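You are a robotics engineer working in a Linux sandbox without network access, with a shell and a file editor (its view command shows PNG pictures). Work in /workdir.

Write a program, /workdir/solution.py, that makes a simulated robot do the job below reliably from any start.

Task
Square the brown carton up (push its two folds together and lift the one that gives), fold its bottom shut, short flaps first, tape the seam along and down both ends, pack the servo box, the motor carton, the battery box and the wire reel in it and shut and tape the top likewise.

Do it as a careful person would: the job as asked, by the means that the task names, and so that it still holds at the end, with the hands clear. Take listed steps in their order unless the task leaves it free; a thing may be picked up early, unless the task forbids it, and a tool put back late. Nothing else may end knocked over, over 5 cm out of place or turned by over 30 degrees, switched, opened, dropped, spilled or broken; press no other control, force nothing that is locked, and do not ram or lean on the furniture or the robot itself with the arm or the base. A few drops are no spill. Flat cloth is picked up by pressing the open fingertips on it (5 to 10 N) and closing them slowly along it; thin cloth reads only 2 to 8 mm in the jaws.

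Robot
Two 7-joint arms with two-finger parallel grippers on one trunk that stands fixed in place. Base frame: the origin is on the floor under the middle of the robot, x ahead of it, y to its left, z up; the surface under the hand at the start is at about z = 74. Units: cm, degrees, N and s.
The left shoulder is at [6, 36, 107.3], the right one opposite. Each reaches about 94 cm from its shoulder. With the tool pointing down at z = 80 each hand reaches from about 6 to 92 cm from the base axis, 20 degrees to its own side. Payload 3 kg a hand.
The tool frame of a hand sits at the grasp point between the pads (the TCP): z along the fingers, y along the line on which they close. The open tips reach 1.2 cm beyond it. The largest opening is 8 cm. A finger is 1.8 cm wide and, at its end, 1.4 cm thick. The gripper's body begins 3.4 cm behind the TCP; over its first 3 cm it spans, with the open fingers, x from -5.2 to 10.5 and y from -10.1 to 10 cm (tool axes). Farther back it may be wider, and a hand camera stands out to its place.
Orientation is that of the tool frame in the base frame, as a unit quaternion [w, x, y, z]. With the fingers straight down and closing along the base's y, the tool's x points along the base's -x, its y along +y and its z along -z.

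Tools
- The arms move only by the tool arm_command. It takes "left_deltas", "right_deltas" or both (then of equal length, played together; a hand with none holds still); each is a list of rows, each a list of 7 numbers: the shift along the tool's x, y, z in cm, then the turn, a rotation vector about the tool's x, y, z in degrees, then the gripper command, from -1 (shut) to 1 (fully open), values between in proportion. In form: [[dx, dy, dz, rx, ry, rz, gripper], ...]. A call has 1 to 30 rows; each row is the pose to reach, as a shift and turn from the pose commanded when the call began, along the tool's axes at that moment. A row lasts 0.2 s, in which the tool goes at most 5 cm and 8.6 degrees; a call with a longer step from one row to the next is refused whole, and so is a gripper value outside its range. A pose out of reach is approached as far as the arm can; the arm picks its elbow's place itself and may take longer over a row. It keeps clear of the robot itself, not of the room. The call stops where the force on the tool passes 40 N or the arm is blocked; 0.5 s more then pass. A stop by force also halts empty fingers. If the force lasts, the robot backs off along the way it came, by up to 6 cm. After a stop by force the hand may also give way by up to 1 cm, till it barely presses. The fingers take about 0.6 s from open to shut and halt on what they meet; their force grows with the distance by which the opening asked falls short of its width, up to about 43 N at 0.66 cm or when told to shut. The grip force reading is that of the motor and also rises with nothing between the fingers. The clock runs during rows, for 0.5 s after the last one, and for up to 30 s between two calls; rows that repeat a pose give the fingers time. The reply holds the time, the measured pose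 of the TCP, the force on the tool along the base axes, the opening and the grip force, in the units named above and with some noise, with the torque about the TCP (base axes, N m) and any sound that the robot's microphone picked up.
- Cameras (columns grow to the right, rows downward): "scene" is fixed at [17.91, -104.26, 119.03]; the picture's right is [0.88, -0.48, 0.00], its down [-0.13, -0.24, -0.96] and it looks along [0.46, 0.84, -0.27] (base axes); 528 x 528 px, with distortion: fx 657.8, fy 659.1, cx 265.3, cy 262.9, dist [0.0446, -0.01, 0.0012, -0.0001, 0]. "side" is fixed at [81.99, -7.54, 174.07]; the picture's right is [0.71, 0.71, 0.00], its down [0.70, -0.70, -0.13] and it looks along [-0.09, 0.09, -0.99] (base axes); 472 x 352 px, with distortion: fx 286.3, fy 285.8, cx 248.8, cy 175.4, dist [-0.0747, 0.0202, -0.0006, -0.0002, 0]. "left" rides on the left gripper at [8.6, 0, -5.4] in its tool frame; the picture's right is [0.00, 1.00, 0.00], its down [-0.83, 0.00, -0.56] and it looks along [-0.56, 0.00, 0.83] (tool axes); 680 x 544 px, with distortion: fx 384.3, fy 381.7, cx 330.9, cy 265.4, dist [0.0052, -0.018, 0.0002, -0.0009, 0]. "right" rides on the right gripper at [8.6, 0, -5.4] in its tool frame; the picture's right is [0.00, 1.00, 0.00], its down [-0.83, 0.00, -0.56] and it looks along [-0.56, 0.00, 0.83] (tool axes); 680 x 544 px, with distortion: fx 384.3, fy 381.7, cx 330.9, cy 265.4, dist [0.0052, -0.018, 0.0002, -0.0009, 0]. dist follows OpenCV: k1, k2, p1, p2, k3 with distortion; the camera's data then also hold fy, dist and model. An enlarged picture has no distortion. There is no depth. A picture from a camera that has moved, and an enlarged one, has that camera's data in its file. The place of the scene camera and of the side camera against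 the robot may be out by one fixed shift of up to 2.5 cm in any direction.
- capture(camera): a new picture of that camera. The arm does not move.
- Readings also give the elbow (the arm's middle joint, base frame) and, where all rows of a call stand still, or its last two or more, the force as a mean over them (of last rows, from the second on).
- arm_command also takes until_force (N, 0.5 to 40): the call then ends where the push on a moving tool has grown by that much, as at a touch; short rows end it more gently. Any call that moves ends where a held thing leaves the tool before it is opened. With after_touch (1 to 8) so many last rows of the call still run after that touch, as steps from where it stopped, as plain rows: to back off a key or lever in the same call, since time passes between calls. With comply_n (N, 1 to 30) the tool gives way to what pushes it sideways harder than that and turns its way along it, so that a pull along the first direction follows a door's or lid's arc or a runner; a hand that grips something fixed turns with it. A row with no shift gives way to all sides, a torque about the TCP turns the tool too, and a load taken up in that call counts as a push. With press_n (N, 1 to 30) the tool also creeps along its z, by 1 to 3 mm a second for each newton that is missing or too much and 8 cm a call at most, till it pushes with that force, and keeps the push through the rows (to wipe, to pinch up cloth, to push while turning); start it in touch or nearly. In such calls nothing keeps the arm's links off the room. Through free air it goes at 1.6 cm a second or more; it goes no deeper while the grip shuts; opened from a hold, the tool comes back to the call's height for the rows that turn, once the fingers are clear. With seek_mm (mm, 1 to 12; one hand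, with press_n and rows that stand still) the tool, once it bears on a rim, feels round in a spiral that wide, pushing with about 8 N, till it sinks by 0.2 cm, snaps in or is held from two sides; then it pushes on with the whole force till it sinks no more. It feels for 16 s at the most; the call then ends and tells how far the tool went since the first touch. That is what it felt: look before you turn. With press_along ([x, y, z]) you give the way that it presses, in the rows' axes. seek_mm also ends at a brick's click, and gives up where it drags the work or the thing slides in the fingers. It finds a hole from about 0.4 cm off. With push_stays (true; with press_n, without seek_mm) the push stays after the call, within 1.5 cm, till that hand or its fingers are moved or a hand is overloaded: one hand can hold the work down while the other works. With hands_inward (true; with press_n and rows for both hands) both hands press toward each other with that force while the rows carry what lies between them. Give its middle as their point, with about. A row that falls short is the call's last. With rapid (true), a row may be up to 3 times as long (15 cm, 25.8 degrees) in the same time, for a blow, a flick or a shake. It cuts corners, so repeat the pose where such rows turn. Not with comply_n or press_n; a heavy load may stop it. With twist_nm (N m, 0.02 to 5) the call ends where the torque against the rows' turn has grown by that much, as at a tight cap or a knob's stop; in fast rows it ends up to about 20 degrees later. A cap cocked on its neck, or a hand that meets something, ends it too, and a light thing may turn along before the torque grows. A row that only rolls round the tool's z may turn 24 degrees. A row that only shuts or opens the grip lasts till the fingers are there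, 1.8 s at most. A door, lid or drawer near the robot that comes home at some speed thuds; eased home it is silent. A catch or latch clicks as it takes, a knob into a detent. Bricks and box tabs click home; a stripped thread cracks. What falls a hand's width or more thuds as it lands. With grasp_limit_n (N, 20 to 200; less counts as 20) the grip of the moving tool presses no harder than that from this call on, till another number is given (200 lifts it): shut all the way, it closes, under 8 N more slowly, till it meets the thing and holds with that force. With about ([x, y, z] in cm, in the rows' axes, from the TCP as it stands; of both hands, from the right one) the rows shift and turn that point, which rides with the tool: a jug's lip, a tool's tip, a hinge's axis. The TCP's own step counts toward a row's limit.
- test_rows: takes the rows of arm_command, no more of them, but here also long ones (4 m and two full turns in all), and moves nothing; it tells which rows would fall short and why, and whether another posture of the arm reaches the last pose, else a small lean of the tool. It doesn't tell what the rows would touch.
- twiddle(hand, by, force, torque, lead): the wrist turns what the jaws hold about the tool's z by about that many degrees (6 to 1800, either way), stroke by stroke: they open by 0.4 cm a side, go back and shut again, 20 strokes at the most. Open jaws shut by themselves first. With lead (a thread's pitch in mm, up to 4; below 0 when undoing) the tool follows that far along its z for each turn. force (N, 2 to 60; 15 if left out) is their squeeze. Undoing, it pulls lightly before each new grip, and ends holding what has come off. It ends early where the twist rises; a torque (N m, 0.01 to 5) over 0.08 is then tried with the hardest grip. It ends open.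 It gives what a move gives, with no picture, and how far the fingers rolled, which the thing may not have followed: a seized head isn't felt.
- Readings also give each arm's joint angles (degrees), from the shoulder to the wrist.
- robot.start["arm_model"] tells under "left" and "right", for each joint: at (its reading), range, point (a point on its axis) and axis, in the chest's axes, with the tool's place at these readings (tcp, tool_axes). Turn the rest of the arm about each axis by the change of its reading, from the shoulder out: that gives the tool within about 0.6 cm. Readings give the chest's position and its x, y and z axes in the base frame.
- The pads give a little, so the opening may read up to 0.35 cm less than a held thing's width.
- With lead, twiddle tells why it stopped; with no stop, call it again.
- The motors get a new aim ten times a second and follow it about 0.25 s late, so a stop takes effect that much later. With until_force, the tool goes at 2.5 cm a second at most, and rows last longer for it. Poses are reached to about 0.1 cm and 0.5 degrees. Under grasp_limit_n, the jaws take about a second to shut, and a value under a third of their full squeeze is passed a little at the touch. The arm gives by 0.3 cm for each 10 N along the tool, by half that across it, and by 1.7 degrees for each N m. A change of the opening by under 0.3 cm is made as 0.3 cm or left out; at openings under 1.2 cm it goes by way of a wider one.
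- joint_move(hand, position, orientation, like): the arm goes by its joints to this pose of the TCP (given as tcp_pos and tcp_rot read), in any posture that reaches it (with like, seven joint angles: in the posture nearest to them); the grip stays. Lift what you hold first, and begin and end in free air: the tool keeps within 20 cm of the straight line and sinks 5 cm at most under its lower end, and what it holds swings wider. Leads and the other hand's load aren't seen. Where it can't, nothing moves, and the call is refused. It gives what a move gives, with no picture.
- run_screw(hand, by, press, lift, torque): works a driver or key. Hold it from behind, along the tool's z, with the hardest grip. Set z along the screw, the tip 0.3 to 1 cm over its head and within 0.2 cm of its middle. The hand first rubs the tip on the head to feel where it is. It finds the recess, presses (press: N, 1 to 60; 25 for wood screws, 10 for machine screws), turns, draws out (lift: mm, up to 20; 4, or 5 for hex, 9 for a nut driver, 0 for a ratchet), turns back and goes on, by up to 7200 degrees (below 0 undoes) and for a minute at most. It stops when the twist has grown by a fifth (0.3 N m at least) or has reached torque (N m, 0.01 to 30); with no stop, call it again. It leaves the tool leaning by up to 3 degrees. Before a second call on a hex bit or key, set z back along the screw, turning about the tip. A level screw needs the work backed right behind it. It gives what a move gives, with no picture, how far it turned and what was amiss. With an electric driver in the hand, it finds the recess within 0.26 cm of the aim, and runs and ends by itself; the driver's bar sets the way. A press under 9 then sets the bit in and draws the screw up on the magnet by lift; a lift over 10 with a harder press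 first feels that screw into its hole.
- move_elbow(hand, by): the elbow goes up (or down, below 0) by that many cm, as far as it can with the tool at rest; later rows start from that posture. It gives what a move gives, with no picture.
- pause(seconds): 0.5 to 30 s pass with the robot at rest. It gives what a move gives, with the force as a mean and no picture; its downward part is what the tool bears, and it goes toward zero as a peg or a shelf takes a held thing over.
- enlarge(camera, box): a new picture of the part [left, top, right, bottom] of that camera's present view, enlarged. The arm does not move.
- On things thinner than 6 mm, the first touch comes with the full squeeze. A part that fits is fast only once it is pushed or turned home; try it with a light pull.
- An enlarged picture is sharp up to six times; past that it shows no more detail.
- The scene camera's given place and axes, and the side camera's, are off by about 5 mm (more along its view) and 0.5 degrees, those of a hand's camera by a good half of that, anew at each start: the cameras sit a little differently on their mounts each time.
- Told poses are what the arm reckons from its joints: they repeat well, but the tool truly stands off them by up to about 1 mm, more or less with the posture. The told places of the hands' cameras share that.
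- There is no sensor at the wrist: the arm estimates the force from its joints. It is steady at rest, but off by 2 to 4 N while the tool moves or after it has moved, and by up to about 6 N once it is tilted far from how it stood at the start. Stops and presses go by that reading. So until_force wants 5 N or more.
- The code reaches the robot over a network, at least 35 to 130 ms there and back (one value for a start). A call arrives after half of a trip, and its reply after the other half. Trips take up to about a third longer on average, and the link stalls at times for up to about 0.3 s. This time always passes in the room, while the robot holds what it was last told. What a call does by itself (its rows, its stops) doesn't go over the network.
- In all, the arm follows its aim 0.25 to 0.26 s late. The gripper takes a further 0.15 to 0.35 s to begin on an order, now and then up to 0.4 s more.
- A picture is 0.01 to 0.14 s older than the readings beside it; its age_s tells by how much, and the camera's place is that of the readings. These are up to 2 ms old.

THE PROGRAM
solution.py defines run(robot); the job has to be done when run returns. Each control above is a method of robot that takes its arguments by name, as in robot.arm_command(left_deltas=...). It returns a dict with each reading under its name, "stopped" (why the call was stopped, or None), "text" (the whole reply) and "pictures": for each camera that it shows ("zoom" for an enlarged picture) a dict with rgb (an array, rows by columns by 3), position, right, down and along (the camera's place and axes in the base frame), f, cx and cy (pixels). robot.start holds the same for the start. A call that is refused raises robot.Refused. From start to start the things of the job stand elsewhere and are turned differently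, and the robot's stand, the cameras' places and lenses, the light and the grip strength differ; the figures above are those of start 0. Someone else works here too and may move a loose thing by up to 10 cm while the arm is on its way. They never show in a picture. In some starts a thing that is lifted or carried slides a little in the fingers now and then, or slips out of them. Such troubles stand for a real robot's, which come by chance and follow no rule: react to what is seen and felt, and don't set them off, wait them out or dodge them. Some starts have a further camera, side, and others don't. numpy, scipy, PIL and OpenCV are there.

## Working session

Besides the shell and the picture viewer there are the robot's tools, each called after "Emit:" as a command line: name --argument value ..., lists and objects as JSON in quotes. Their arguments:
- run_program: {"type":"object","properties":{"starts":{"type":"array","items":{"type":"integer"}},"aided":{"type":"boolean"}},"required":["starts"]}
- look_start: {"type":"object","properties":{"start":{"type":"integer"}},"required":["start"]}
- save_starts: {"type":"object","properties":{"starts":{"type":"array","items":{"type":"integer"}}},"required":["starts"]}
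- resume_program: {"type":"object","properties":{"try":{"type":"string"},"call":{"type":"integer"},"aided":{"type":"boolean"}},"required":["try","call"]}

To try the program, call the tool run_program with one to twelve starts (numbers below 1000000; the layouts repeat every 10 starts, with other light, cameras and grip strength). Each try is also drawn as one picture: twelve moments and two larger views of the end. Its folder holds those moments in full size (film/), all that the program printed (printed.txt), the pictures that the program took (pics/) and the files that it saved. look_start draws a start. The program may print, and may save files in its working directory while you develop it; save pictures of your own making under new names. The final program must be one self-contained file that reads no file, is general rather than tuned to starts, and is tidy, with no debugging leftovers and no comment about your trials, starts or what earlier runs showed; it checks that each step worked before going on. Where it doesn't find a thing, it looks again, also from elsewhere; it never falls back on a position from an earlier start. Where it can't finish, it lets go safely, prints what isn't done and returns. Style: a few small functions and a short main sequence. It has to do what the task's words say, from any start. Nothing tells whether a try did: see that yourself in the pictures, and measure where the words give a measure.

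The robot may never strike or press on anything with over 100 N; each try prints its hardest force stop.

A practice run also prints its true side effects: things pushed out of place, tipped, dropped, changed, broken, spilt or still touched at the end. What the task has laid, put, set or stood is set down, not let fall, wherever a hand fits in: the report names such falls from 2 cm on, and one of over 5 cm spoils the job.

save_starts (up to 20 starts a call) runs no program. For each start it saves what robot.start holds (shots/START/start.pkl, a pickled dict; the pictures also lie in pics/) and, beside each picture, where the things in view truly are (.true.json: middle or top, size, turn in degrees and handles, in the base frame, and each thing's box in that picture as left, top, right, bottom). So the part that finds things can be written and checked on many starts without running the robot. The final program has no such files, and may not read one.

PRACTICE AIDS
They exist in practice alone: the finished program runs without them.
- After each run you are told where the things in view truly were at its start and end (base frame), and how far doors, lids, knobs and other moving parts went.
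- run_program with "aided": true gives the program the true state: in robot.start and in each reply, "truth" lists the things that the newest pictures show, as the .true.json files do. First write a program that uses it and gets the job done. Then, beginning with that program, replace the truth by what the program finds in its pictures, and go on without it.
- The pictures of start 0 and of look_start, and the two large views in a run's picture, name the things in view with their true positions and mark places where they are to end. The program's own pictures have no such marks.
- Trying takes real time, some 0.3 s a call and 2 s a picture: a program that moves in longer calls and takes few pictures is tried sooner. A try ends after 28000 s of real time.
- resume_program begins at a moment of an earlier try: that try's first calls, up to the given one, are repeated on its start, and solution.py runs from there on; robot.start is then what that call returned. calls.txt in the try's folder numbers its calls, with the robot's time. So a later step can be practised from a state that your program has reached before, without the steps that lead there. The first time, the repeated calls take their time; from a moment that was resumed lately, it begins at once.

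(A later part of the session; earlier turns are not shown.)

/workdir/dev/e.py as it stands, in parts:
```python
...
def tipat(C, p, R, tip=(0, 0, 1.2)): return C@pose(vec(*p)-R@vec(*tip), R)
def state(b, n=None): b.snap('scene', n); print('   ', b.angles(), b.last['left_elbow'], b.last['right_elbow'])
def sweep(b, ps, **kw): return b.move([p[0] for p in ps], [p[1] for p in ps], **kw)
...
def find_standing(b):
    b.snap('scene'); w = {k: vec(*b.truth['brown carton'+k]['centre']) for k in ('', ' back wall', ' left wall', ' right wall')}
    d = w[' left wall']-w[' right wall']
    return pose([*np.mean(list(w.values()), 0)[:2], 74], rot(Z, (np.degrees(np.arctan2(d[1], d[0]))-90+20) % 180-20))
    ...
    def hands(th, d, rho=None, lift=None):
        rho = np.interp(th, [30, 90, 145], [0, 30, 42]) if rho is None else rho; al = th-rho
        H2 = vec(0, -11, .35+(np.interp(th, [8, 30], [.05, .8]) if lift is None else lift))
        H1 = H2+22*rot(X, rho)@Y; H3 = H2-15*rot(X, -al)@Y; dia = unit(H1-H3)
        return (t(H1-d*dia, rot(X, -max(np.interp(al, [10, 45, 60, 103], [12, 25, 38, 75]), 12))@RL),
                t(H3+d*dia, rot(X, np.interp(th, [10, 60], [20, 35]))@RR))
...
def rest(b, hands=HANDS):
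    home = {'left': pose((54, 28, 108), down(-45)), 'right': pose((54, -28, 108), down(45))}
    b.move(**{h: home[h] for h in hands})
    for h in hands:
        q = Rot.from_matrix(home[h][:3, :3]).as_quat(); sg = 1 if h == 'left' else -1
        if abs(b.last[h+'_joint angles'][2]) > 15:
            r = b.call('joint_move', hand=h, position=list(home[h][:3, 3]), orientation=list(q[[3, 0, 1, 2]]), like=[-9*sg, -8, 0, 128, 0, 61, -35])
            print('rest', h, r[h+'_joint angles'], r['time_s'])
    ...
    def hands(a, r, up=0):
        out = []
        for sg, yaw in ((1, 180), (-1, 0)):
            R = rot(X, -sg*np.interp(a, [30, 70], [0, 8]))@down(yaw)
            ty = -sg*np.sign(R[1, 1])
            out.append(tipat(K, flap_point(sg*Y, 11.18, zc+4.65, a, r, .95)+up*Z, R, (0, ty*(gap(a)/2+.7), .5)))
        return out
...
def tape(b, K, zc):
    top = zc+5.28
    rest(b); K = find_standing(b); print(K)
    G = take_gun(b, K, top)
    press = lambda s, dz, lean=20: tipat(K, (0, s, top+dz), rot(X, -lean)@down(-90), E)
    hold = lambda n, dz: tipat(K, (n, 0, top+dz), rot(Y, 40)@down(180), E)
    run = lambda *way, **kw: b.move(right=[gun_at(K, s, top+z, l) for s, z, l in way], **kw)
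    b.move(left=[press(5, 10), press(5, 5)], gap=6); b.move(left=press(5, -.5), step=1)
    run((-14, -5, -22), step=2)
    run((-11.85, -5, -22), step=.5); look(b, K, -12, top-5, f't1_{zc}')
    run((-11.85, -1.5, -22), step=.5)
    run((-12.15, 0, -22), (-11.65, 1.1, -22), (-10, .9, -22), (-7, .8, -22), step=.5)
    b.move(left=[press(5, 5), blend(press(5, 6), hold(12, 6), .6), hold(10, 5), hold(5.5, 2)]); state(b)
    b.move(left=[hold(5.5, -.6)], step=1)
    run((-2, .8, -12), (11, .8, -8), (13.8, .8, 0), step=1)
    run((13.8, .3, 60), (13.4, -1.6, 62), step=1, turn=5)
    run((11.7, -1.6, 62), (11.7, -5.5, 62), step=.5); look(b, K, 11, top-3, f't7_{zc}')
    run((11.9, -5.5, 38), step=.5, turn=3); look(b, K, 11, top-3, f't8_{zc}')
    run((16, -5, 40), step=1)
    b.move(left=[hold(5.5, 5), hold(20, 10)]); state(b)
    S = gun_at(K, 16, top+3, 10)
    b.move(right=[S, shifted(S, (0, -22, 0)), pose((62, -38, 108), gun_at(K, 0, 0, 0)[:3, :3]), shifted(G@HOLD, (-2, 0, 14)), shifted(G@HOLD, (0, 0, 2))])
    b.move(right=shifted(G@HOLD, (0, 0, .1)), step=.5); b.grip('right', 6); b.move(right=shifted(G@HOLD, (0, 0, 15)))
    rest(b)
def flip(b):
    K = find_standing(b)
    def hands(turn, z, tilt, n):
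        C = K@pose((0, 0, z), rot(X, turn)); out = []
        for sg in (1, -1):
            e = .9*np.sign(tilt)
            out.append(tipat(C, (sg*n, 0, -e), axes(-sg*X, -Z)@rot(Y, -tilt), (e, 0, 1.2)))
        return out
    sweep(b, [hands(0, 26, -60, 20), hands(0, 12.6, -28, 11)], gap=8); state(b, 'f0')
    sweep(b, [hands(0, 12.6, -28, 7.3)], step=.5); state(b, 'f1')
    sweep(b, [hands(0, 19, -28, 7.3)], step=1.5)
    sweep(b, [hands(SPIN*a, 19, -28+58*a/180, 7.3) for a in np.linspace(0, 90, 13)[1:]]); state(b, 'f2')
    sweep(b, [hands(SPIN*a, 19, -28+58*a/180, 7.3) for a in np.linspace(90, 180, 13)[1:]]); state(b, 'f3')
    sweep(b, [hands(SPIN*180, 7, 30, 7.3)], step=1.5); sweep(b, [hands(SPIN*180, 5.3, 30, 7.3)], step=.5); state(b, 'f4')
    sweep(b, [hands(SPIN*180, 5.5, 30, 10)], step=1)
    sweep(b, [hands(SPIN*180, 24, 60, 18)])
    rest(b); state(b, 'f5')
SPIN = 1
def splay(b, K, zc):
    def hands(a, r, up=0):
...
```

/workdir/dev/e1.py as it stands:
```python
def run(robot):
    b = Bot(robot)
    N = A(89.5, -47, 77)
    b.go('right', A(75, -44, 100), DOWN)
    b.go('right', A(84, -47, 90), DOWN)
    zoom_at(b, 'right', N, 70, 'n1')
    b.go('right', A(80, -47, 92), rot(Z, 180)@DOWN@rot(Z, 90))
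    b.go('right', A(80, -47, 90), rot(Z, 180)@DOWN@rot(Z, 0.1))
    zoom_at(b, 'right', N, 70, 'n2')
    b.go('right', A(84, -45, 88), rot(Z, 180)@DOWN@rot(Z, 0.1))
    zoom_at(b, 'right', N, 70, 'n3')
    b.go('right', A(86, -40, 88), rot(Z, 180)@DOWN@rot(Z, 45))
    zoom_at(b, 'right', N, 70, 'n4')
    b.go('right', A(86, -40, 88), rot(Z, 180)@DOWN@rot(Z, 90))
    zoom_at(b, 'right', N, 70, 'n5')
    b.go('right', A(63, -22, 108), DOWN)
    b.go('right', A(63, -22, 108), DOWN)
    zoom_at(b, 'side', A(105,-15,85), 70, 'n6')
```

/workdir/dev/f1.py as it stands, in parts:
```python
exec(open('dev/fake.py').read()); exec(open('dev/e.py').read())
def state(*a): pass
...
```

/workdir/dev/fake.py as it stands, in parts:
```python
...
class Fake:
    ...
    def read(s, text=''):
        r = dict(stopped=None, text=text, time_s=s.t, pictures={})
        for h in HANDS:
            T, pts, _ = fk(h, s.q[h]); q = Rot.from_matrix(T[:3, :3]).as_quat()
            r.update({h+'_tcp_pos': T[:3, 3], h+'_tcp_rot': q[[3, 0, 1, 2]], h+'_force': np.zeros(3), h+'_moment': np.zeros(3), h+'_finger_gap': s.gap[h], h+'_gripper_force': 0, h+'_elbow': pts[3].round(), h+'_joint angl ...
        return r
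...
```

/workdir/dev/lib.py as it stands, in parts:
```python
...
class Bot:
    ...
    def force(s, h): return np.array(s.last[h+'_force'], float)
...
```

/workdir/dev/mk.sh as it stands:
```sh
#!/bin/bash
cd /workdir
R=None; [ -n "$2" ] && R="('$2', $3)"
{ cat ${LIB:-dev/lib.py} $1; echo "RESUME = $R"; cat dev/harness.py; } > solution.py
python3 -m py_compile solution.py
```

View /workdir/tmp/m.png

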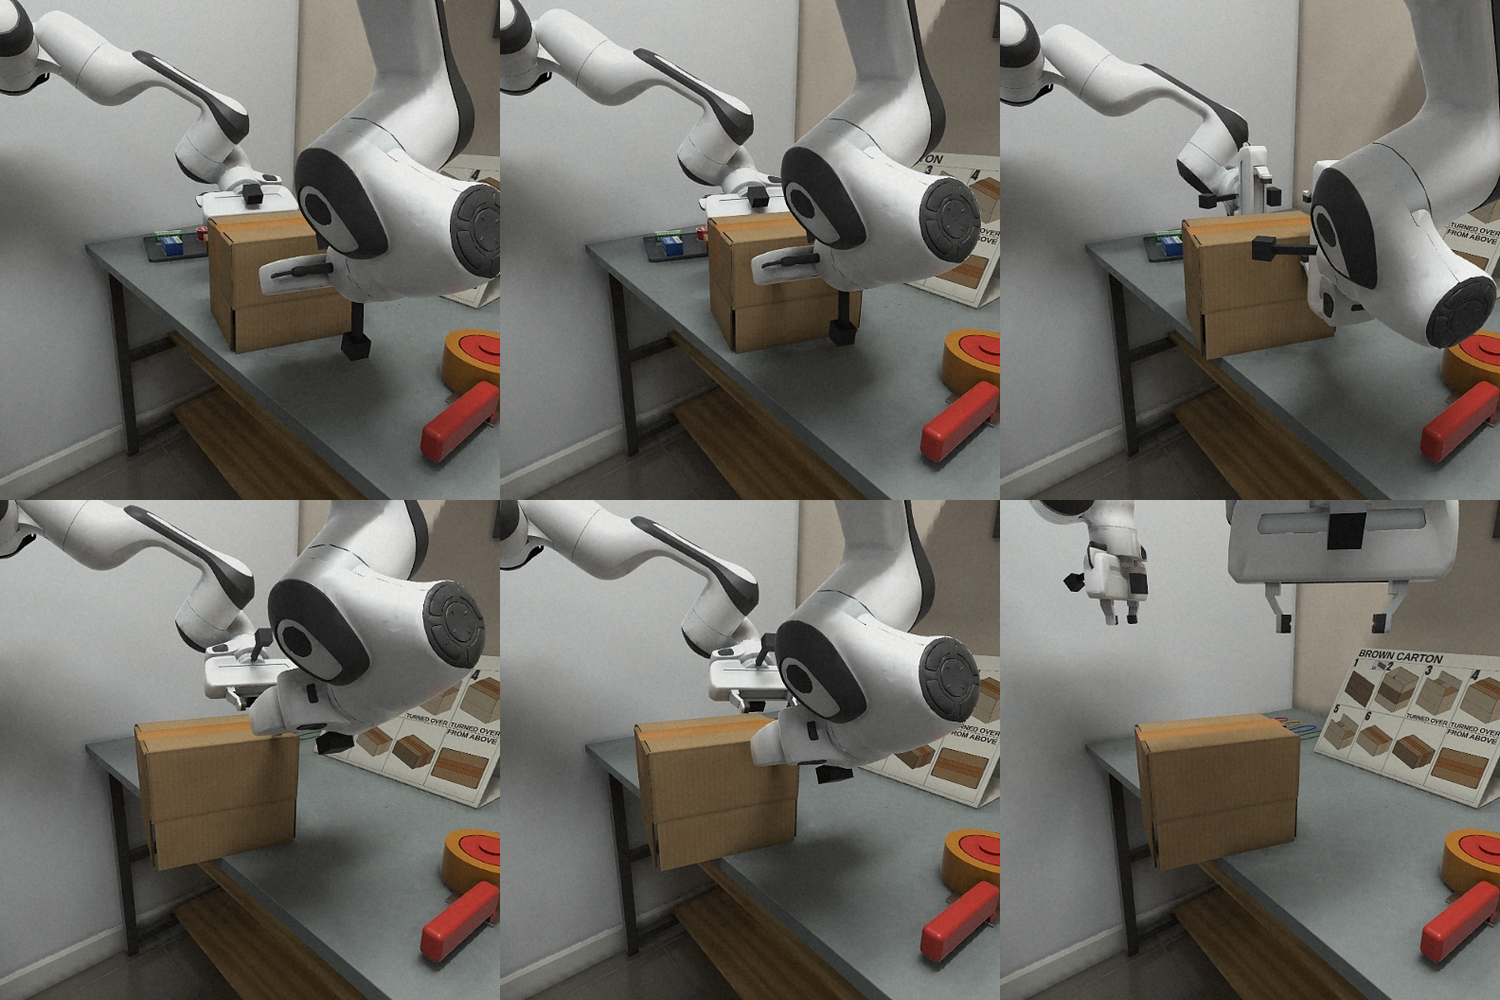

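```bash
cd /workdir && sed -n 88,100p runs/028_start7/calls.txt | cut -c1-200; python3 - <<'E'
import pickle
L=pickle.load(open('runs/028_start7/log.pkl','rb'))
for i in (93,95):
    print(L[i][0]); print(L[i][2]['text'])
    print(L[i][1])
E
```

```text
88 185.5 s arm_command
89 187.6 s joint_move
90 187.6 s capture
91 191.4 s arm_command
92 191.4 s capture
93 193.8 s arm_command
94 193.9 s capture
95 195.7 s arm_command
96 201.1 s arm_command
97 201.1 s capture
98 206.8 s arm_command
99 206.8 s capture
100 208.3 s arm_command
arm_command
time_s: 193.8
left_tcp_pos: [68.8, 0.53, 87.29]
left_tcp_rot: [0.301, 0.697, 0.501, -0.415]
left_force: [1.7, 9.8, -2.0]
left_moment: [-0.36, 0.31, 0.1]
left_finger_gap: 8.0
left_gripper_force: 0.0
left_joint angles: [-4.1, 54.4, 29.3, 82.8, 45.0, 60.6, -121.5]
left_elbow: [36.09, 34.12, 119.8]
right_tcp_pos: [62.85, -17.21, 87.22]
right_tcp_rot: [0.418, -0.5, 0.696, 0.301]
right_force: [0.1, -5.7, 2.1]
right_moment: [-0.37, 0.07, 0.53]
right_finger_gap: 8.0
right_gripper_force: 0.1
right_joint angles: [2.4, 25.8, 5.5, 123.7, 95.6, 51.0, -145.2]
right_elbow: [27.1, -34.31, 132.19]
left joints allow a turn about the tool's z of: [120.0, -240.0]
right joints allow a turn about the tool's z of: [260.0, -60.0]
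chest position: [-0.01, 0.01, 107.29]
chest axes: [[1.0, 0.0, 0.0], [0.0, 1.0, 0.0], [0.0, 0.0, 1.0]]
{'left_deltas': [[-0.21713059778848276, -1.4210854715202004e-14, 0.4083632616972679, -7.528363280569763e-16, -9.709736389910022e-17, -7.048952892759814e-16, 1.0], [-0.4342611955769513, 0.0, 0.8167265233945145, -7.773061277327458e-16, -9.709736389910022e-17, -6.588742894240387e-16, 1.0], [-0.6513917933654199, -1.4210854715202004e-14, 1.2250897850917752, -8.017759274085152e-16, -9.709736389910022e-17, -6.128532895720957e-16, 1.0], [-0.8685223911539026, 0.0, 1.6334530467890218, -8.262457270842849e-16, -9.709736389910022e-17, -5.668322897201528e-16, 1.0], [-1.0856529889423712, 0.0, 2.0418163084862826, -8.507155267600543e-16, -9.709736389910022e-17, -5.2081128986821e-16, 1.0], [-1.302783586730854, 0.0, 2.4501795701835363, -8.75185326435824e-16, -9.709736389910022e-17, -4.747902900162671e-16, 1.0], [-1.5199141845193225, -1.4210854715202004e-14, 2.85854283188079, -8.996551261115936e-16, -9.709736389910022e-17, -4.287692901643243e-16, 1.0], [-1.7370447823078052, 0.0, 3.2669060935780436, -9.24124925787363e-16, -9.709736389910022e-17, -3.8274829031238144e-16, 1.0]], 'right_deltas': [[-0.21713059778846855, 0.0, 0.4083632616972537, -7.528363280569763e-16, -9.709736389910022e-17, -7.048952892759814e-16, 1.0], [-0.4342611955769371, 0.0, 0.8167265233945074, -7.773061277327458e-16, -9.709736389910022e-17, -6.588742894240387e-16, 1.0], [-0.6513917933654199, 1.4210854715202004e-14, 1.225089785091761, -8.017759274085152e-16, -9.709736389910022e-17, -6.128532895720957e-16, 1.0], [-0.8685223911538884, 1.4210854715202004e-14, 1.6334530467890147, -8.262457270842849e-16, -9.709736389910022e-17, -5.668322897201528e-16, 1.0], [-1.085652988942357, 1.4210854715202004e-14, 2.0418163084862684, -8.507155267600543e-16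, -9.709736389910022e-17, -5.2081128986821e-16, 1.0], [-1.3027835867308397, 0.0, 2.450179570183522, -8.75185326435824e-16, -9.709736389910022e-17, -4.747902900162671e-16, 1.0], [-1.5199141845193083, 0.0, 2.8585428318807757, -8.996551261115936e-16, -9.709736389910022e-17, -4.287692901643243e-16, 1.0], [-1.737044782307791, 0.0, 3.2669060935780294, -9.24124925787363e-16, -9.709736389910022e-17, -3.8274829031238144e-16, 1.0]]}
arm_command
time_s: 195.7
left_tcp_pos: [68.57, 0.19, 93.72]
left_tcp_rot: [0.3, 0.699, 0.499, -0.416]
left_force: [0.8, 4.5, -4.0]
left_moment: [-0.53, 0.26, 0.03]
left_finger_gap: 8.0
left_gripper_force: 0.0
left_joint angles: [-5.4, 48.0, 30.8, 84.9, 45.3, 63.0, -117.6]
left_elbow: [34.51, 34.39, 123.2]
right_tcp_pos: [62.87, -16.91, 93.59]
right_tcp_rot: [0.417, -0.502, 0.695, 0.302]
right_force: [1.3, -2.8, 1.4]
right_moment: [-0.12, 0.19, 0.59]
right_finger_gap: 8.0
right_gripper_force: 0.0
right_joint angles: [2.7, 17.6, 5.6, 125.9, 91.5, 51.0, -137.6]
right_elbow: [23.31, -34.39, 135.02]
left joints allow a turn about the tool's z of: [130.0, -240.0]
right joints allow a turn about the tool's z of: [250.0, -70.0]
chest position: [0.0, 0.01, 107.29]
chest axes: [[1.0, 0.0, -0.0001], [0.0, 1.0, 0.0], [0.0001, 0.0, 1.0]]
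{'left_deltas': [[-1.1301729188594152, 0.0, -0.6009236003659382, -9.437007655279785e-16, -9.709736389910022e-17, -3.459314904308271e-16, 1.0], [-2.2603458377188446, 0.0, -1.2018472007318834, -9.632766052685945e-16, -9.709736389910022e-17, -3.0911469054927285e-16, 1.0], [-3.390518756578274, 0.0, -1.8027708010978216, -9.828524450092099e-16, -9.709736389910022e-17, -2.722978906677186e-16, 1.0], [-4.520691675437703, 0.0, -2.40369440146376, -1.0024282847498255e-15, -9.709736389910022e-17, -2.3548109078616437e-16, 1.0], [-5.650864594297133, 0.0, -3.004618001829705, -1.0220041244904411e-15, -9.709736389910022e-17, -1.9866429090461002e-16, 1.0]], 'right_deltas': [[-1.1301729188594152, 0.0, -0.6009236003659382, -9.437007655279785e-16, -9.709736389910022e-17, -3.459314904308271e-16, 1.0], [-2.2603458377188446, 0.0, -1.2018472007318763, -9.632766052685945e-16, -9.709736389910022e-17, -3.0911469054927285e-16, 1.0], [-3.390518756578274, 0.0, -1.8027708010978145, -9.828524450092099e-16, -9.709736389910022e-17, -2.722978906677186e-16, 1.0], [-4.520691675437703, 0.0, -2.40369440146376, -1.0024282847498255e-15, -9.709736389910022e-17, -2.3548109078616437e-16, 1.0], [-5.650864594297133, 0.0, -3.004618001829698, -1.0220041244904411e-15, -9.709736389910022e-17, -1.9866429090461002e-16, 1.0]]}
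```

View /workdir/runs/028_start7/film.png

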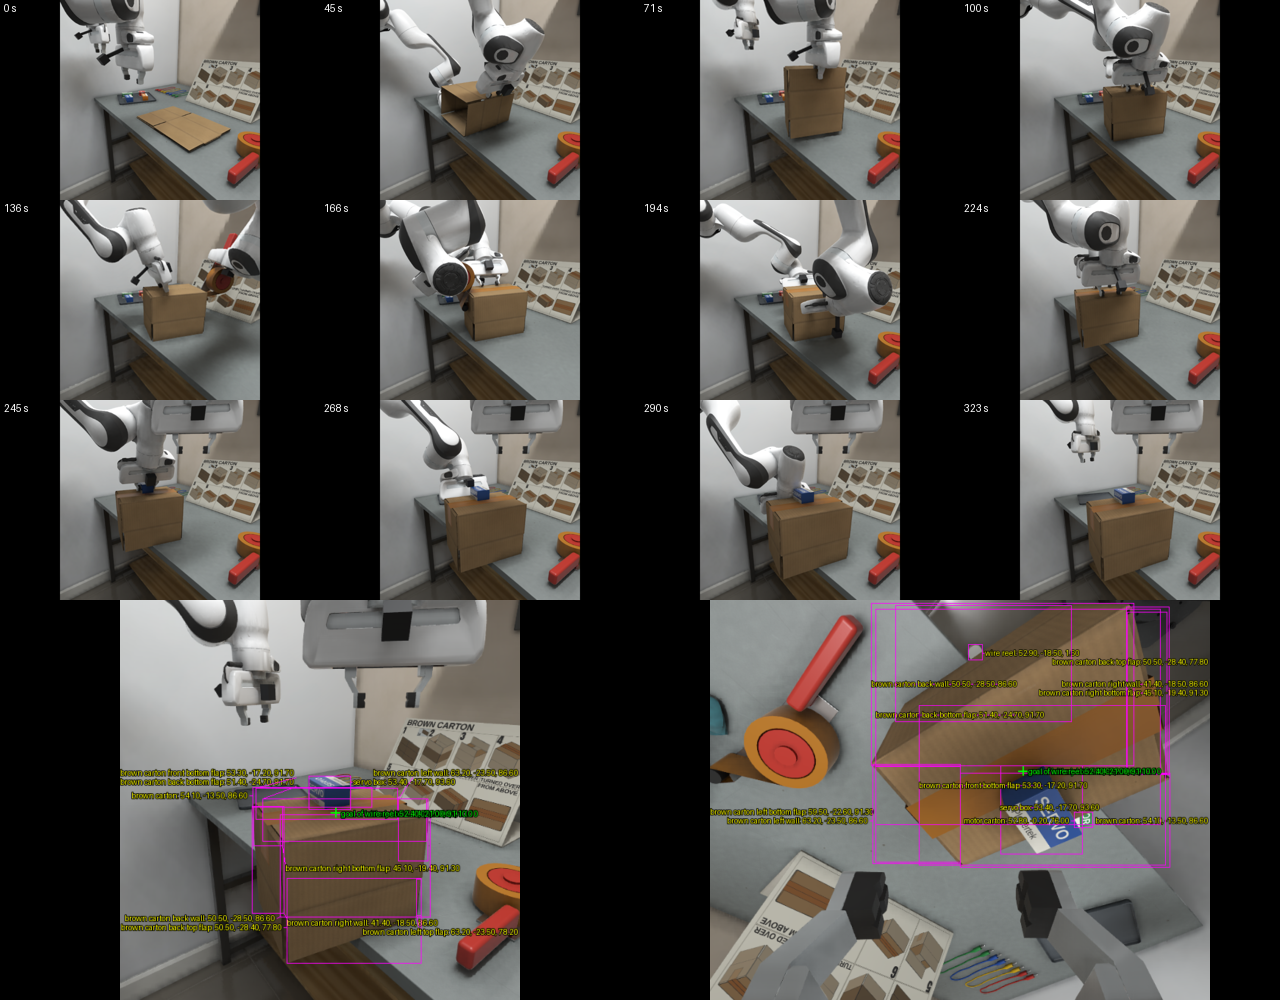

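```bash
cd /workdir && python3 - <<'E'
s=open('dev/e.py').read()
a=s.index("    sweep(b, [hands(0, 19, -28, 7.3)], step=1.5)")
b=s.index("SPIN = 1")
new='''    for z in (13.1, 13.6, 14.6): sweep(b, [hands(0, z, -28, 7.3)], step=.25); state(b, f'l{z}')
    sweep(b, [hands(0, 12.6, -28, 9)], step=.5); state(b)
    sweep(b, [hands(0, 12.6, -28, 6.8)], step=.5); state(b)
    for z in (13.6, 14.6): sweep(b, [hands(0, z, -28, 6.8)], step=.25); state(b, f'm{z}')
    sweep(b, [hands(0, 12.6, -28, 6.8)], step=.5); state(b)
    sweep(b, [hands(0, 12.6, -28, 9)], step=.5); state(b)
    sweep(b, [hands(0, 12.6, -10, 9)], step=.5); state(b)
    sweep(b, [hands(0, 12.6, -10, 7.3)], step=.5); state(b)
    for z in (13.6, 14.6): sweep(b, [hands(0, z, -10, 7.3)], step=.25); state(b, f'n{z}')
    raise SystemExit
'''
open('tmp/e1.py','w').write(s[:a]+new.replace('raise SystemExit','')+s[b:s.index("    K = find_standing(b); print(K)\n    splay")])
E
dev/mk.sh tmp/e1.py 028_start7 94; tail -5 tmp/e1.py
```

```text
    rest(b); K = find_standing(b); print(K)
    shorts(b, K, 12.6)
    longs(b, K, 12.6)
    tape(b, K, 12.6)
    flip(b)
```

Emit:
resume_program --try "028_start7" --call 94 --aided true

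```text
start 7: the program ran to its end; ended at 216 s after 26 calls; force stops 0; side effects: sp carton is still touched; sp carton back is still touched; picture: runs/029_start7/film.png
truly, at the start (base frame, cm): brown carton middle [71.0, 0.5, 74.2], turned -90.0 degrees; servo box middle [66.9, 36.7, 76.1], turned 76.0 degrees; brown carton inside top [66.5, 0.5, 81.8], turned -90.0 degrees; motor carton middle [69.9, 45.0, 75.9], turned 158.0 degrees; battery box middle [77.1, 33.4, 76.0], turned 67.0 degrees; wire reel middle [80.1, 41.9, 76.0], turned 72.0 degrees; brown carton back bottom flap middle [62.1, -14.5, 75.1], turned to 0.0 degrees (shut 90.0, open 0.0); brown carton front bottom flap middle [62.1, 0.5, 74.2], turned to 0.0 degrees (shut 90.0, open 0.0); brown carton left bottom flap middle [62.5, 4.0, 74.8], turned to 0.0 degrees (shut 90.0, open 0.0); brown carton right bottom flap middle [62.5, -18.0, 74.4], turned to -0.0 degrees (shut 90.0, open 0.0); brown carton back wall middle [71.0, -14.5, 75.1], turned to 178.0 degrees (shut 90.0, open 0.0); brown carton left wall middle [71.0, 4.0, 74.8], turned to 2.0 degrees (shut 90.0, open 0.0); brown carton right wall middle [71.0, -18.1, 74.4], turned to 2.0 degrees (shut 90.0, open 0.0); spares tray middle [73.5, 39.2, 74.6], turned 72.0 degrees; brown carton back top flap middle [79.9, -14.5, 75.1], turned to 0.0 degrees (shut 90.0, open 0.0); brown carton front top flap middle [79.9, 0.5, 74.2], turned to 0.0 degrees (shut 90.0, open 0.0)
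truly, at the end (base frame, cm): brown carton middle [68.4, -1.1, 88.6], turned 161.0 degrees; servo box middle [66.9, 36.7, 76.1], turned 76.0 degrees; brown carton inside top [65.9, -8.4, 93.0], turned 161.0 degrees; motor carton middle [69.9, 45.0, 75.9], turned 158.0 degrees; battery box middle [77.1, 33.4, 76.0], turned 67.0 degrees; wire reel middle [80.1, 41.9, 76.0], turned 72.0 degrees; brown carton back wall middle [63.3, -15.6, 88.5], turned to 90.7 degrees (shut 90.0, open 0.0); brown carton back bottom flap middle [64.5, -12.0, 93.6], turned to 90.1 degrees (shut 90.0, open 0.0); brown carton front bottom flap middle [67.2, -4.7, 93.6], turned to 90.2 degrees (shut 90.0, open 0.0); brown carton front top flap middle [68.4, -1.1, 79.7], turned to 0.7 degrees (shut 90.0, open 0.0); brown carton back top flap middle [63.3, -15.6, 79.7], turned to 0.5 degrees (shut 90.0, open 0.0); brown carton right bottom flap middle [58.8, -6.0, 93.2], turned to 89.9 degrees (shut 90.0, open 0.0); brown carton left bottom flap middle [72.8, -10.7, 93.2], turned to 89.9 degrees (shut 90.0, open 0.0); brown carton right wall middle [55.2, -4.8, 88.6], turned to 89.3 degrees (shut 90.0, open 0.0); brown carton left wall middle [76.4, -11.9, 88.5], turned to 89.3 degrees (shut 90.0, open 0.0); brown carton right top flap middle [55.2, -4.7, 80.1], turned to -0.0 degrees (shut 90.0, open 0.0)
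truly, parts that move: brown carton back bottom flap turns from 90 (shut) to 0 (open) degrees: 0 at the start, -2.2 to 90.3 on the way, 90.1 at the end; brown carton front bottom flap turns from 90 (shut) to 0 (open) degrees: 0 at the start, 0 to 90.3 on the way, 90.2 at the end; brown carton left bottom flap turns from 90 (shut) to 0 (open) degrees: 0 at the start, 0 to 143.7 on the way, 89.9 at the end; brown carton right bottom flap turns from 90 (shut) to 0 (open) degrees: -0 at the start, -0 to 150.8 on the way, 89.9 at the end; brown carton back wall turns from 90 (shut) to 0 (open) degrees: 178 at the start, 45 to 178 on the way, 90.7 at the end; brown carton left wall turns from 90 (shut) to 0 (open) degrees: 2 at the start, 2 to 135 on the way, 89.3 at the end; brown carton right wall turns from 90 (shut) to 0 (open) degrees: 2 at the start, 2 to 135 on the way, 89.3 at the end; brown carton back top flap turns from 90 (shut) to 0 (open) degrees: 0 at the start, -0.1 to 1.2 on the way, 0.5 at the end
, 120.88] [25.91, -34.3, 133.09]
#101  L[69.1 1.5 87.3] F[-1 1 0] g8.0 R[62.4 -18.2 87.3] F[2 3 2] g8.0
    bbf=90 btf=1 bw=91 fbf=90 ftf=1 lbf=90 ltf=0 lw=89 rbf=90 rtf=0 rw=89 body [68.3, -1.1, 86.6] yaw 161.0 tilt 90 [36.2, 34.58, 119.8] [26.8, -34.69, 132.41]
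#103  L[68.8 0.6 87.3] F[5 17 -1] g8.0 off 1.2,1 R[63.1 -17.2 87.2] F[-5 -13 2] g8.0 off 1.0,0
    bbf=90 btf=1 bw=91 fbf=90 ftf=1 lbf=90 ltf=0 lw=89 rbf=90 rtf=0 rw=89 body [68.3, -1.0, 86.6] yaw 161.0 tilt 90 [36.1, 34.2, 119.8] [27.2, -34.29, 132.1]
#105  L[68.9 0.5 88.3] F[4 17 -3] g8.0 off 1.2,1 R[63 -17.2 88.1] F[-4 -15 2] g8.0 off 1.0,0
    bbf=90 btf=1 bw=91 fbf=90 ftf=1 lbf=90 ltf=0 lw=89 rbf=90 rtf=0 rw=89 body [68.3, -1.0, 86.6] yaw 161.0 tilt 90 [35.89, 34.29, 120.39] [26.59, -34.3, 132.6]
#107  L[68.9 0.6 89.3] F[4 16 -4] g8.0 off 1.2,1 R[63 -17.2 89.2] F[-5 -14 3] g8.0 off 1.0,0
    bbf=90 btf=1 bw=91 fbf=90 ftf=1 lbf=90 ltf=0 lw=89 rbf=90 rtf=0 rw=89 body [68.3, -1.0, 86.6] yaw 161.0 tilt 90 [35.6, 34.3, 120.89] [26.01, -34.4, 133.11]
#109  L[68.9 0.5 87.3] F[5 17 0] g8.0 off 1.2,1 R[63 -17.2 87.2] F[-2 -13 3] g8.0 off 1.0,0
    bbf=90 btf=1 bw=91 fbf=90 ftf=1 lbf=90 ltf=0 lw=89 rbf=90 rtf=0 rw=89 body [68.3, -1.0, 86.6] yaw 161.0 tilt 90 [36.1, 34.22, 119.71] [27.19, -34.29, 132.09]
#111  L[69 1.6 87.2] F[-1 1 -2] g8.0 R[62.4 -18.3 87.2] F[3 4 4] g8.0
    bbf=90 btf=1 bw=91 fbf=90 ftf=1 lbf=90 ltf=0 lw=89 rbf=90 rtf=0 rw=89 body [68.3, -1.1, 86.6] yaw 161.0 tilt 90 [36.11, 34.41, 119.88] [26.79, -34.7, 132.39]
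#113  L[69 1.4 86.8] F[-1 1 -3] g8.0 R[62.4 -18.2 86.8] F[3 3 2] g8.0
    bbf=90 btf=1 bw=91 fbf=90 ftf=1 lbf=90 ltf=0 lw=89 rbf=90 rtf=0 rw=89 body [68.3, -1.1, 86.6] yaw 161.0 tilt 90 [37.81, 36.91, 114.89] [29.58, -37.21, 129.89]
#115  L[68.8 0.4 86.8] F[2 10 -1] g8.0 off 0.6,0 R[62.9 -17 86.8] F[0 -7 3] g8.0 off 0.5,0
    bbf=90 btf=0 bw=91 fbf=90 ftf=1 lbf=90 ltf=0 lw=89 rbf=90 rtf=0 rw=89 body [68.4, -1.1, 86.6] yaw 161.0 tilt 90 [37.81, 36.51, 114.88] [29.9, -36.81, 129.6]
#117  L[68.8 0.4 87.8] F[1 11 -4] g8.0 off 0.7,0 R[62.9 -17 87.7] F[0 -8 4] g8.0 off 0.5,0
    bbf=90 btf=0 bw=91 fbf=90 ftf=1 lbf=90 ltf=0 lw=89 rbf=90 rtf=0 rw=89 body [68.4, -1.0, 87.6] yaw 161.0 tilt 90 [37.62, 36.59, 115.61] [29.3, -36.69, 130.1]
#119  L[68.7 0.4 88.7] F[3 9 -2] g8.0 off 0.6,0 R[62.9 -17.1 88.7] F[0 -6 3] g8.0 off 0.6,0
    bbf=90 btf=0 bw=91 fbf=90 ftf=1 lbf=90 ltf=0 lw=89 rbf=90 rtf=0 rw=89 body [68.4, -1.1, 88.6] yaw 161.0 tilt 90 [37.41, 36.71, 116.21] [28.7, -36.69, 130.7]
```

```bash
cd /workdir && python3 - <<'E'
s=open('dev/e.py').read()
a=s.index("    sweep(b, [hands(0, 19, -28, 7.3)], step=1.5)")
b=s.index("SPIN = 1")
new='''    b.quiet = True
    for tl in (-10, -28, -24, -20, -16, -13, -28):
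        sweep(b, [hands(0, 12.6, tl, 9)], step=1)
        sweep(b, [hands(0, 12.6, tl, 7.3)], step=.5)
        sweep(b, [hands(0, 14.1, tl, 7.3)], step=.5); print(tl, b.force('left'), b.force('right')); state(b)
        sweep(b, [hands(0, 12.6, tl, 7.3), hands(0, 12.6, tl, 9)], step=.5)
    b.quiet = False
    sweep(b, [hands(0, 12.6, -10, 9)], step=1)
    sweep(b, [hands(0, 12.6, -10, 7.3)], step=.5)
    sweep(b, [hands(0, 17, -10, 7.3)], step=1); state(b)
    for tl in (-15, -20, -25, -30): sweep(b, [hands(0, 17, tl, 7.3)], step=1); state(b)
'''
open('tmp/e1.py','w').write(s[:a]+new+s[b:s.index("    K = find_standing(b); print(K)\n    splay")])
E
dev/mk.sh tmp/e1.py 028_start7 94
```

```text
(no output)
```

Emit:
resume_program --try "028_start7" --call 94 --aided true

```text
start 7: the program ran to its end; ended at 242 s after 47 calls; force stops 0; side effects: sp carton is still touched; sp carton back is still touched; picture: runs/030_start7/film.png
truly, at the start (base frame, cm): brown carton middle [71.0, 0.5, 74.2], turned -90.0 degrees; servo box middle [66.9, 36.7, 76.1], turned 76.0 degrees; brown carton inside top [66.5, 0.5, 81.8], turned -90.0 degrees; motor carton middle [69.9, 45.0, 75.9], turned 158.0 degrees; battery box middle [77.1, 33.4, 76.0], turned 67.0 degrees; wire reel middle [80.1, 41.9, 76.0], turned 72.0 degrees; brown carton back bottom flap middle [62.1, -14.5, 75.1], turned to 0.0 degrees (shut 90.0, open 0.0); brown carton front bottom flap middle [62.1, 0.5, 74.2], turned to 0.0 degrees (shut 90.0, open 0.0); brown carton left bottom flap middle [62.5, 4.0, 74.8], turned to 0.0 degrees (shut 90.0, open 0.0); brown carton right bottom flap middle [62.5, -18.0, 74.4], turned to -0.0 degrees (shut 90.0, open 0.0); brown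 carton back wall middle [71.0, -14.5, 75.1], turned to 178.0 degrees (shut 90.0, open 0.0); brown carton left wall middle [71.0, 4.0, 74.8], turned to 2.0 degrees (shut 90.0, open 0.0); brown carton right wall middle [71.0, -18.1, 74.4], turned to 2.0 degrees (shut 90.0, open 0.0); spares tray middle [73.5, 39.2, 74.6], turned 72.0 degrees; brown carton back top flap middle [79.9, -14.5, 75.1], turned to 0.0 degrees (shut 90.0, open 0.0); brown carton front top flap middle [79.9, 0.5, 74.2], turned to 0.0 degrees (shut 90.0, open 0.0)
truly, at the end (base frame, cm): brown carton middle [68.0, -1.0, 86.6], turned 161.0 degrees; servo box middle [66.9, 36.7, 76.1], turned 76.0 degrees; brown carton inside top [65.6, -8.3, 91.1], turned 161.0 degrees; motor carton middle [69.9, 45.0, 75.9], turned 158.0 degrees; battery box middle [77.1, 33.4, 76.0], turned 67.0 degrees; wire reel middle [80.1, 41.9, 76.0], turned 72.0 degrees; brown carton front bottom flap middle [66.8, -4.6, 91.7], turned to 90.2 degrees (shut 90.0, open 0.0); brown carton back bottom flap middle [64.2, -11.9, 91.7], turned to 90.0 degrees (shut 90.0, open 0.0); brown carton back wall middle [63.0, -15.5, 86.6], turned to 90.7 degrees (shut 90.0, open 0.0); brown carton right bottom flap middle [58.5, -6.0, 91.3], turned to 89.9 degrees (shut 90.0, open 0.0); brown carton back top flap middle [63.0, -15.5, 77.8], turned to 0.3 degrees (shut 90.0, open 0.0); brown carton front top flap middle [68.0, -1.1, 77.8], turned to 1.3 degrees (shut 90.0, open 0.0); brown carton right wall middle [54.9, -4.7, 86.6], turned to 89.3 degrees (shut 90.0, open 0.0); brown carton left top flap middle [76.1, -11.9, 78.1], turned to -0.0 degrees (shut 90.0, open 0.0); brown carton right top flap middle [54.9, -4.7, 78.2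], turned to 0.0 degrees (shut 90.0, open 0.0); red tape gun middle [72.0, -39.1, 76.9], turned 0.0 degrees
truly, parts that move: brown carton back bottom flap turns from 90 (shut) to 0 (open) degrees: 0 at the start, 0 to 90.2 on the way, 90 at the end; brown carton front bottom flap turns from 90 (shut) to 0 (open) degrees: 0 at the start, 0 to 90.3 on the way, 90.2 at the end; brown carton left bottom flap turns from 90 (shut) to 0 (open) degrees: 0 at the start, 0 to 0 on the way, 0 at the end; brown carton right bottom flap turns from 90 (shut) to 0 (open) degrees: -0 at the start, -0 to 90 on the way, 89.9 at the end; brown carton back wall turns from 90 (shut) to 0 (open) degrees: 178 at the start, 90.7 to 178 on the way, 90.7 at the end; brown carton left wall turns from 90 (shut) to 0 (open) degrees: 2 at the start, 2 to 2 on the way, 2 at the end; brown carton right wall turns from 90 (shut) to 0 (open) degrees: 2 at the start, 2 to 89.3 on the way, 89.3 at the end; brown carton back top flap turns from 90 (shut) to 0 (open) degrees: 0 at the start, 0 to 0.9 on the way, 0.3 at the end
bf=90 rtf=0 rw=89 body [68.2, -1.0, 86.6] yaw 162.0 tilt 90 [35.7, 33.99, 120.81] [26.2, -34.4, 132.92]
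-24 [2 10.8 -3.5] [-0.6 -5.9 3.6]
    bbf=90 btf=1 bw=91 fbf=90 ftf=0 lbf=90 ltf=0 lw=89 rbf=90 rtf=0 rw=89 body [68.3, -1.0, 86.6] yaw 162.0 tilt 90 [36.2, 34.67, 119.8] [26.81, -34.9, 132.52]
-20 [3 11.1 -3.2] [0 -5.8 2.7]
    bbf=90 btf=1 bw=91 fbf=90 ftf=0 lbf=90 ltf=0 lw=89 rbf=90 rtf=0 rw=89 body [68.3, -1.0, 86.6] yaw 162.0 tilt 90 [36.59, 35.49, 118.69] [27.4, -35.39, 131.99]
-16 [3.4 11.2 -3.9] [0.9 -6.6 1.7]
    bbf=90 btf=1 bw=91 fbf=90 ftf=0 lbf=90 ltf=0 lw=89 rbf=90 rtf=0 rw=89 body [68.3, -1.0, 88.1] yaw 162.0 tilt 90 [36.99, 36.0, 117.7] [28.0, -36.0, 131.4]
-13 [1.1 10.8 -2.4] [0.8 -7.5 3.1]
    bbf=90 btf=1 bw=91 fbf=90 ftf=0 lbf=90 ltf=0 lw=89 rbf=90 rtf=0 rw=89 body [68.3, -1.0, 88.1] yaw 162.0 tilt 90 [37.2, 36.19, 116.9] [28.52, -36.42, 131.01]
-28 [2 9.6 -4.6] [-0.6 -8 2.4]
    bbf=90 btf=1 bw=91 fbf=90 ftf=0 lbf=90 ltf=0 lw=89 rbf=90 rtf=0 rw=89 body [68.2, -1.0, 86.6] yaw 162.0 tilt 90 [35.71, 34.09, 120.71] [26.31, -34.5, 132.89]
#130  L[69 1.3 86.8] F[0 2 -2] g8.0 R[62.5 -18.2 86.9] F[1 2 4] g8.0
#131  L[68.8 0.4 86.8] F[2 11 -3] g8.0 off 0.6,0 R[62.9 -17.1 86.8] F[-2 -8 5] g8.0 off 0.6,0
#132  L[68.7 0.4 91] F[4 11 -5] g8.0 off 0.6,1 R[62.9 -17.1 91.1] F[1 -7 2] g8.0 off 0.5,0
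    bbf=90 btf=0 bw=91 fbf=90 ftf=1 lbf=90 ltf=0 lw=89 rbf=90 rtf=0 rw=89 body [68.3, -1.0, 90.9] yaw 162.0 tilt 90 [36.89, 37.1, 117.69] [27.31, -36.69, 132.02]
#134  L[68.8 0.5 91.2] F[3 11 -4] g8.0 off 0.7,0 R[63 -17.1 91.3] F[2 -8 2] g8.0 off 0.5,0
    bbf=90 btf=0 bw=91 fbf=90 ftf=1 lbf=90 ltf=0 lw=89 rbf=90 rtf=0 rw=89 body [68.3, -1.0, 91.0] yaw 162.0 tilt 90 [36.5, 36.5, 118.98] [26.5, -36.1, 132.7]
#136  L[68.8 0.4 91.5] F[3 10 1] g8.0 off 0.5,0 R[62.9 -17.2 91.4] F[1 -7 2] g8.0 off 0.6,0
    bbf=90 btf=0 bw=91 fbf=90 ftf=1 lbf=90 ltf=0 lw=89 rbf=90 rtf=0 rw=89 body [68.1, -1.1, 86.6] yaw 162.0 tilt 88 [36.01, 35.9, 120.3] [25.71, -35.59, 133.41]
#138  L[68.7 0.3 91.8] F[2 10 0] g8.0 off 0.4,0 R[62.9 -17.2 91.7] F[1 -6 3] g8.0 off 0.5,0
    bbf=90 btf=0 bw=91 fbf=90 ftf=1 lbf=90 ltf=0 lw=89 rbf=90 rtf=0 rw=89 body [68.1, -1.1, 86.6] yaw 161.0 tilt 90 [35.41, 35.12, 121.5] [24.89, -35.01, 133.9]
#140  L[68.7 0.3 91.9] F[0 10 2] g8.0 off 0.4,0 R[62.9 -17.1 91.8] F[-1 -6 6] g8.0 off 0.4,0
    bbf=90 btf=0 bw=91 fbf=90 ftf=1 lbf=90 ltf=0 lw=89 rbf=90 rtf=0 rw=89 body [68.0, -1.0, 86.6] yaw 161.0 tilt 90 [34.89, 34.19, 122.51] [24.19, -34.42, 134.42]
```

```bash
cd /workdir
python3 - <<'E'
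s=open('dev/e.py').read()
a=s.index("    sweep(b, [hands(0, 26, -60, 20)")
b=s.index("SPIN = 1")
new='''    sweep(b, [hands(0, 26, -60, 20), hands(0, 12.6, -28, 11)], gap=8); state(b, 'f0')
    sweep(b, [hands(0, 12.6, -12, 9)])
    sweep(b, [hands(0, 12.6, -12, 7.2)], step=.5); state(b, 'f1')
    sweep(b, [hands(0, 19, -12, 7.2)], step=1.5)
    sweep(b, [hands(SPIN*a, 19, -12+24*a/180, 7.2) for a in np.linspace(0, 90, 13)[1:]]); state(b, 'f2')
    sweep(b, [hands(SPIN*a, 19, -12+24*a/180, 7.2) for a in np.linspace(90, 180, 13)[1:]]); state(b, 'f3')
    sweep(b, [hands(SPIN*180, 7, 12, 7.2)], step=1.5); sweep(b, [hands(SPIN*180, 5.3, 12, 7.2)], step=.5); state(b, 'f4')
    sweep(b, [hands(SPIN*180, 5.5, 12, 10)], step=1)
    sweep(b, [hands(SPIN*180, 24, 60, 18)])
    rest(b); state(b, 'f5')
'''
s=s[:a]+new+s[b:]
s=s.replace("out.append(tipat(C, (sg*n, 0, -e), axes","out.append(tipat(C, (sg*n, 0, -e-.7*(turn > 0 or n < 10)), axes")
open('dev/e.py','w').write(s)
E
cat dev/f1.py dev/fake.py; python3 dev/f1.py 2>&1 | grep -E "LIMIT|MISS|ELBOW|STRAIGHT" | head -30
```

```text
exec(open('dev/fake.py').read()); exec(open('dev/e.py').read())
def state(*a): pass
def look(*a): pass
flat=iter([pose((71,.5,74)),pose((64,3.4,74))])
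find_flat=lambda b: next(flat)
find_lying=lambda b: pose((64,2.8,81.85),rot(Y,-90))
find_gun=lambda b: pose((71.8,-39,76.9))
find_standing=lambda b: pose((65,-8,74),rot(Z,PSI))
Bot.snap=lambda *a,**k: None
import json,glob
T={}
for f in glob.glob('/workdir/shots/7/pics/*.true.json'):
    d=json.load(open(f)); T.update({t['name']:t for t in (d if isinstance(d,list) else d['things'])})
Bot.note=lambda s,r: s.truth.update(T)
run(Fake(7))
exec(open('/workdir/dev/emu.py').read())
class Fake:
    class Refused(Exception): pass
    def __init__(s, start):
        s.start = pickle.load(open(f'/workdir/shots/{start}/start.pkl', 'rb'))
        s.q = {h: np.array(s.start[h+'_joint angles'], float) for h in HANDS}; s.gap = {h: 8. for h in HANDS}; s.t = 0
        s.cmd = {h: fk(h, s.q[h])[0] for h in HANDS}
    def read(s, text=''):
        r = dict(stopped=None, text=text, time_s=s.t, pictures={})
        for h in HANDS:
            T, pts, _ = fk(h, s.q[h]); q = Rot.from_matrix(T[:3, :3]).as_quat()
            r.update({h+'_tcp_pos': T[:3, 3], h+'_tcp_rot': q[[3, 0, 1, 2]], h+'_force': np.zeros(3), h+'_moment': np.zeros(3), h+'_finger_gap': s.gap[h], h+'_gripper_force': 0, h+'_elbow': pts[3].round(), h+'_joint angles': s.q[h].round()})
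        return r
    def arm_command(s, **kw):
        text = ''
        for h in HANDS:
            if h+'_deltas' in kw:
                worst = (999, None); ey = 0; miss = 0; j6 = 99
                for r in kw[h+'_deltas']:
                    G = s.cmd[h]@pose(r[:3], Rot.from_rotvec(r[3:6], degrees=True).as_matrix())
                    s.q[h] = follow(h, s.q[h], G); s.gap[h] = (r[6]+1)*4
                    T, pts, _ = fk(h, s.q[h]); m = kin.margin(s.q[h]); ey = max(ey, abs(pts[3][1])); miss = max(miss, apart(T, G)[0]+apart(T, G)[1]/5); j6 = min(j6, s.q[h][5])
                    if m < worst[0]: worst = (m, s.q[h].round())
                s.cmd[h] = G
                text += f"{h[0]}q{s.q[h].round()} e{pts[3].round()}"+(f' LIMIT{worst[1]}' if worst[0] < 6 else '')+(f' MISS{miss:.1f}' if miss > .3 else '')+(f' ELBOW{ey:.0f}' if ey > 46 else '')+(f' J6={j6:.0f}' if j6 < 8 else '')+(' STRAIGHT' if s.q[h][3] < 45 else '')+'\n'
                n = len(kw[h+'_deltas'])
        s.t += .2*n+.5
        return s.read(text)
    def joint_move(s, hand, position, orientation, like=None):
        G = pose(position, Rot.from_quat(np.array(orientation)[[1, 2, 3, 0]]).as_matrix())
        s.q[hand], e, _ = kin.ik(hand, G, s.q[hand] if like is None else like, 200); s.cmd[hand] = G; s.t += 3
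        return s.read(f'{hand[0]}q{s.q[hand].round()} err {e:.1f}')
    def pause(s, seconds): s.t += seconds; return s.read()
    def capture(s, camera): return dict(pictures={camera: None})
    def enlarge(s, camera, box): return dict(pictures={'zoom': None})
#1  L[71 4.4 85.1] F[0 0 0] g4.0 R[71 -20.3 85.2] F[0 0 0] g4.0 lq[22 46 5 83 -4 51 118] e[32 25 123] LIMIT[22 46 5 83 -4 51 118] rq[24 37 -11 99 10 45 98] e[30 -27 128] 
#2  L[71 4.4 77.1] F[0 0 0] g4.0 R[71 -20.3 77.2] F[0 0 0] g4.0 lq[22 54 4 81 -5 45 119] e[34 24 119] LIMIT[22 54 4 81 -5 45 119] rq[22 46 -10 97 11 38 97] e[33 -26 123] 
#3  L[71 4.4 75.7] F[0 0 0] g4.0 R[71 -20.3 76] F[0 0 0] g4.0 lq[23 56 4 80 -5 44 119] e[34 24 118] LIMIT[23 56 4 80 -5 44 119] rq[22 48 -9 97 12 37 97] e[33 -26 123] 
#4  L[64 7.4 75.7] F[0 0 0] g4.0 R[64 -17.3 76] F[0 0 0] g4.0 lq[23 44 3 103 -4 33 119] e[32 25 124] LIMIT[22 51 4 90 -5 40 119] rq[27 40 -9 112 12 29 100] e[30 -25 126] 
#5  L[64 7.4 79.1] F[0 0 0] g4.0 R[64 -17.3 79.2] F[0 0 0] g4.0 lq[23 40 4 104 -4 36 119] e[30 25 126] LIMIT[23 40 4 104 -4 36 119] rq[28 36 -10 113 11 32 100] e[29 -25 128] 
#10  L[64 10.6 88.7] F[0 0 0] g4.0 R[64 -7.8 90.6] F[0 0 0] g4.0 lq[-41 54 59 115 43 34 55] e[32 49 123] ELBOW49 rq[3 27 20 113 43 37 75] e[27 -32 132] 
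#12  L[64 14.9 80] F[0 0 0] g4.0 R[64 -8.6 89.9] F[0 0 0] g4.0 lq[-40 61 52 112 38 34 51] e[33 51 118] ELBOW51 rq[2 27 19 113 43 37 74] e[27 -32 132] 
#13  L[64 15.6 75.6] F[0 0 0] g4.0 R[64 -10 89.8] F[0 0 0] g4.0 lq[-37 63 48 110 35 31 51] e[34 49 117] ELBOW51 rq[1 27 19 114 43 37 73] e[27 -33 132] 
#14  L[64 18.1 76.6] F[0 0 0] g4.0 R[64 -12 91.3] F[0 0 0] g4.0 lq[-39 61 48 111 35 34 51] e[33 51 118] ELBOW51 rq[-1 24 19 115 43 40 72] e[26 -34 133] 
#15  L[64 20.1 99.9] F[0 0 0] g4.0 R[55 -29.9 105] F[0 0 0] g4.0 lq[-8 15 25 112 -7 55 110] e[22 35 136] ELBOW48 rq[-4 -8 11 131 2 57 51] e[10 -35 140] 
```

```bash
cd /workdir && dev/mk.sh dev/e.py 028_start7 92
```

```text
(no output)
```

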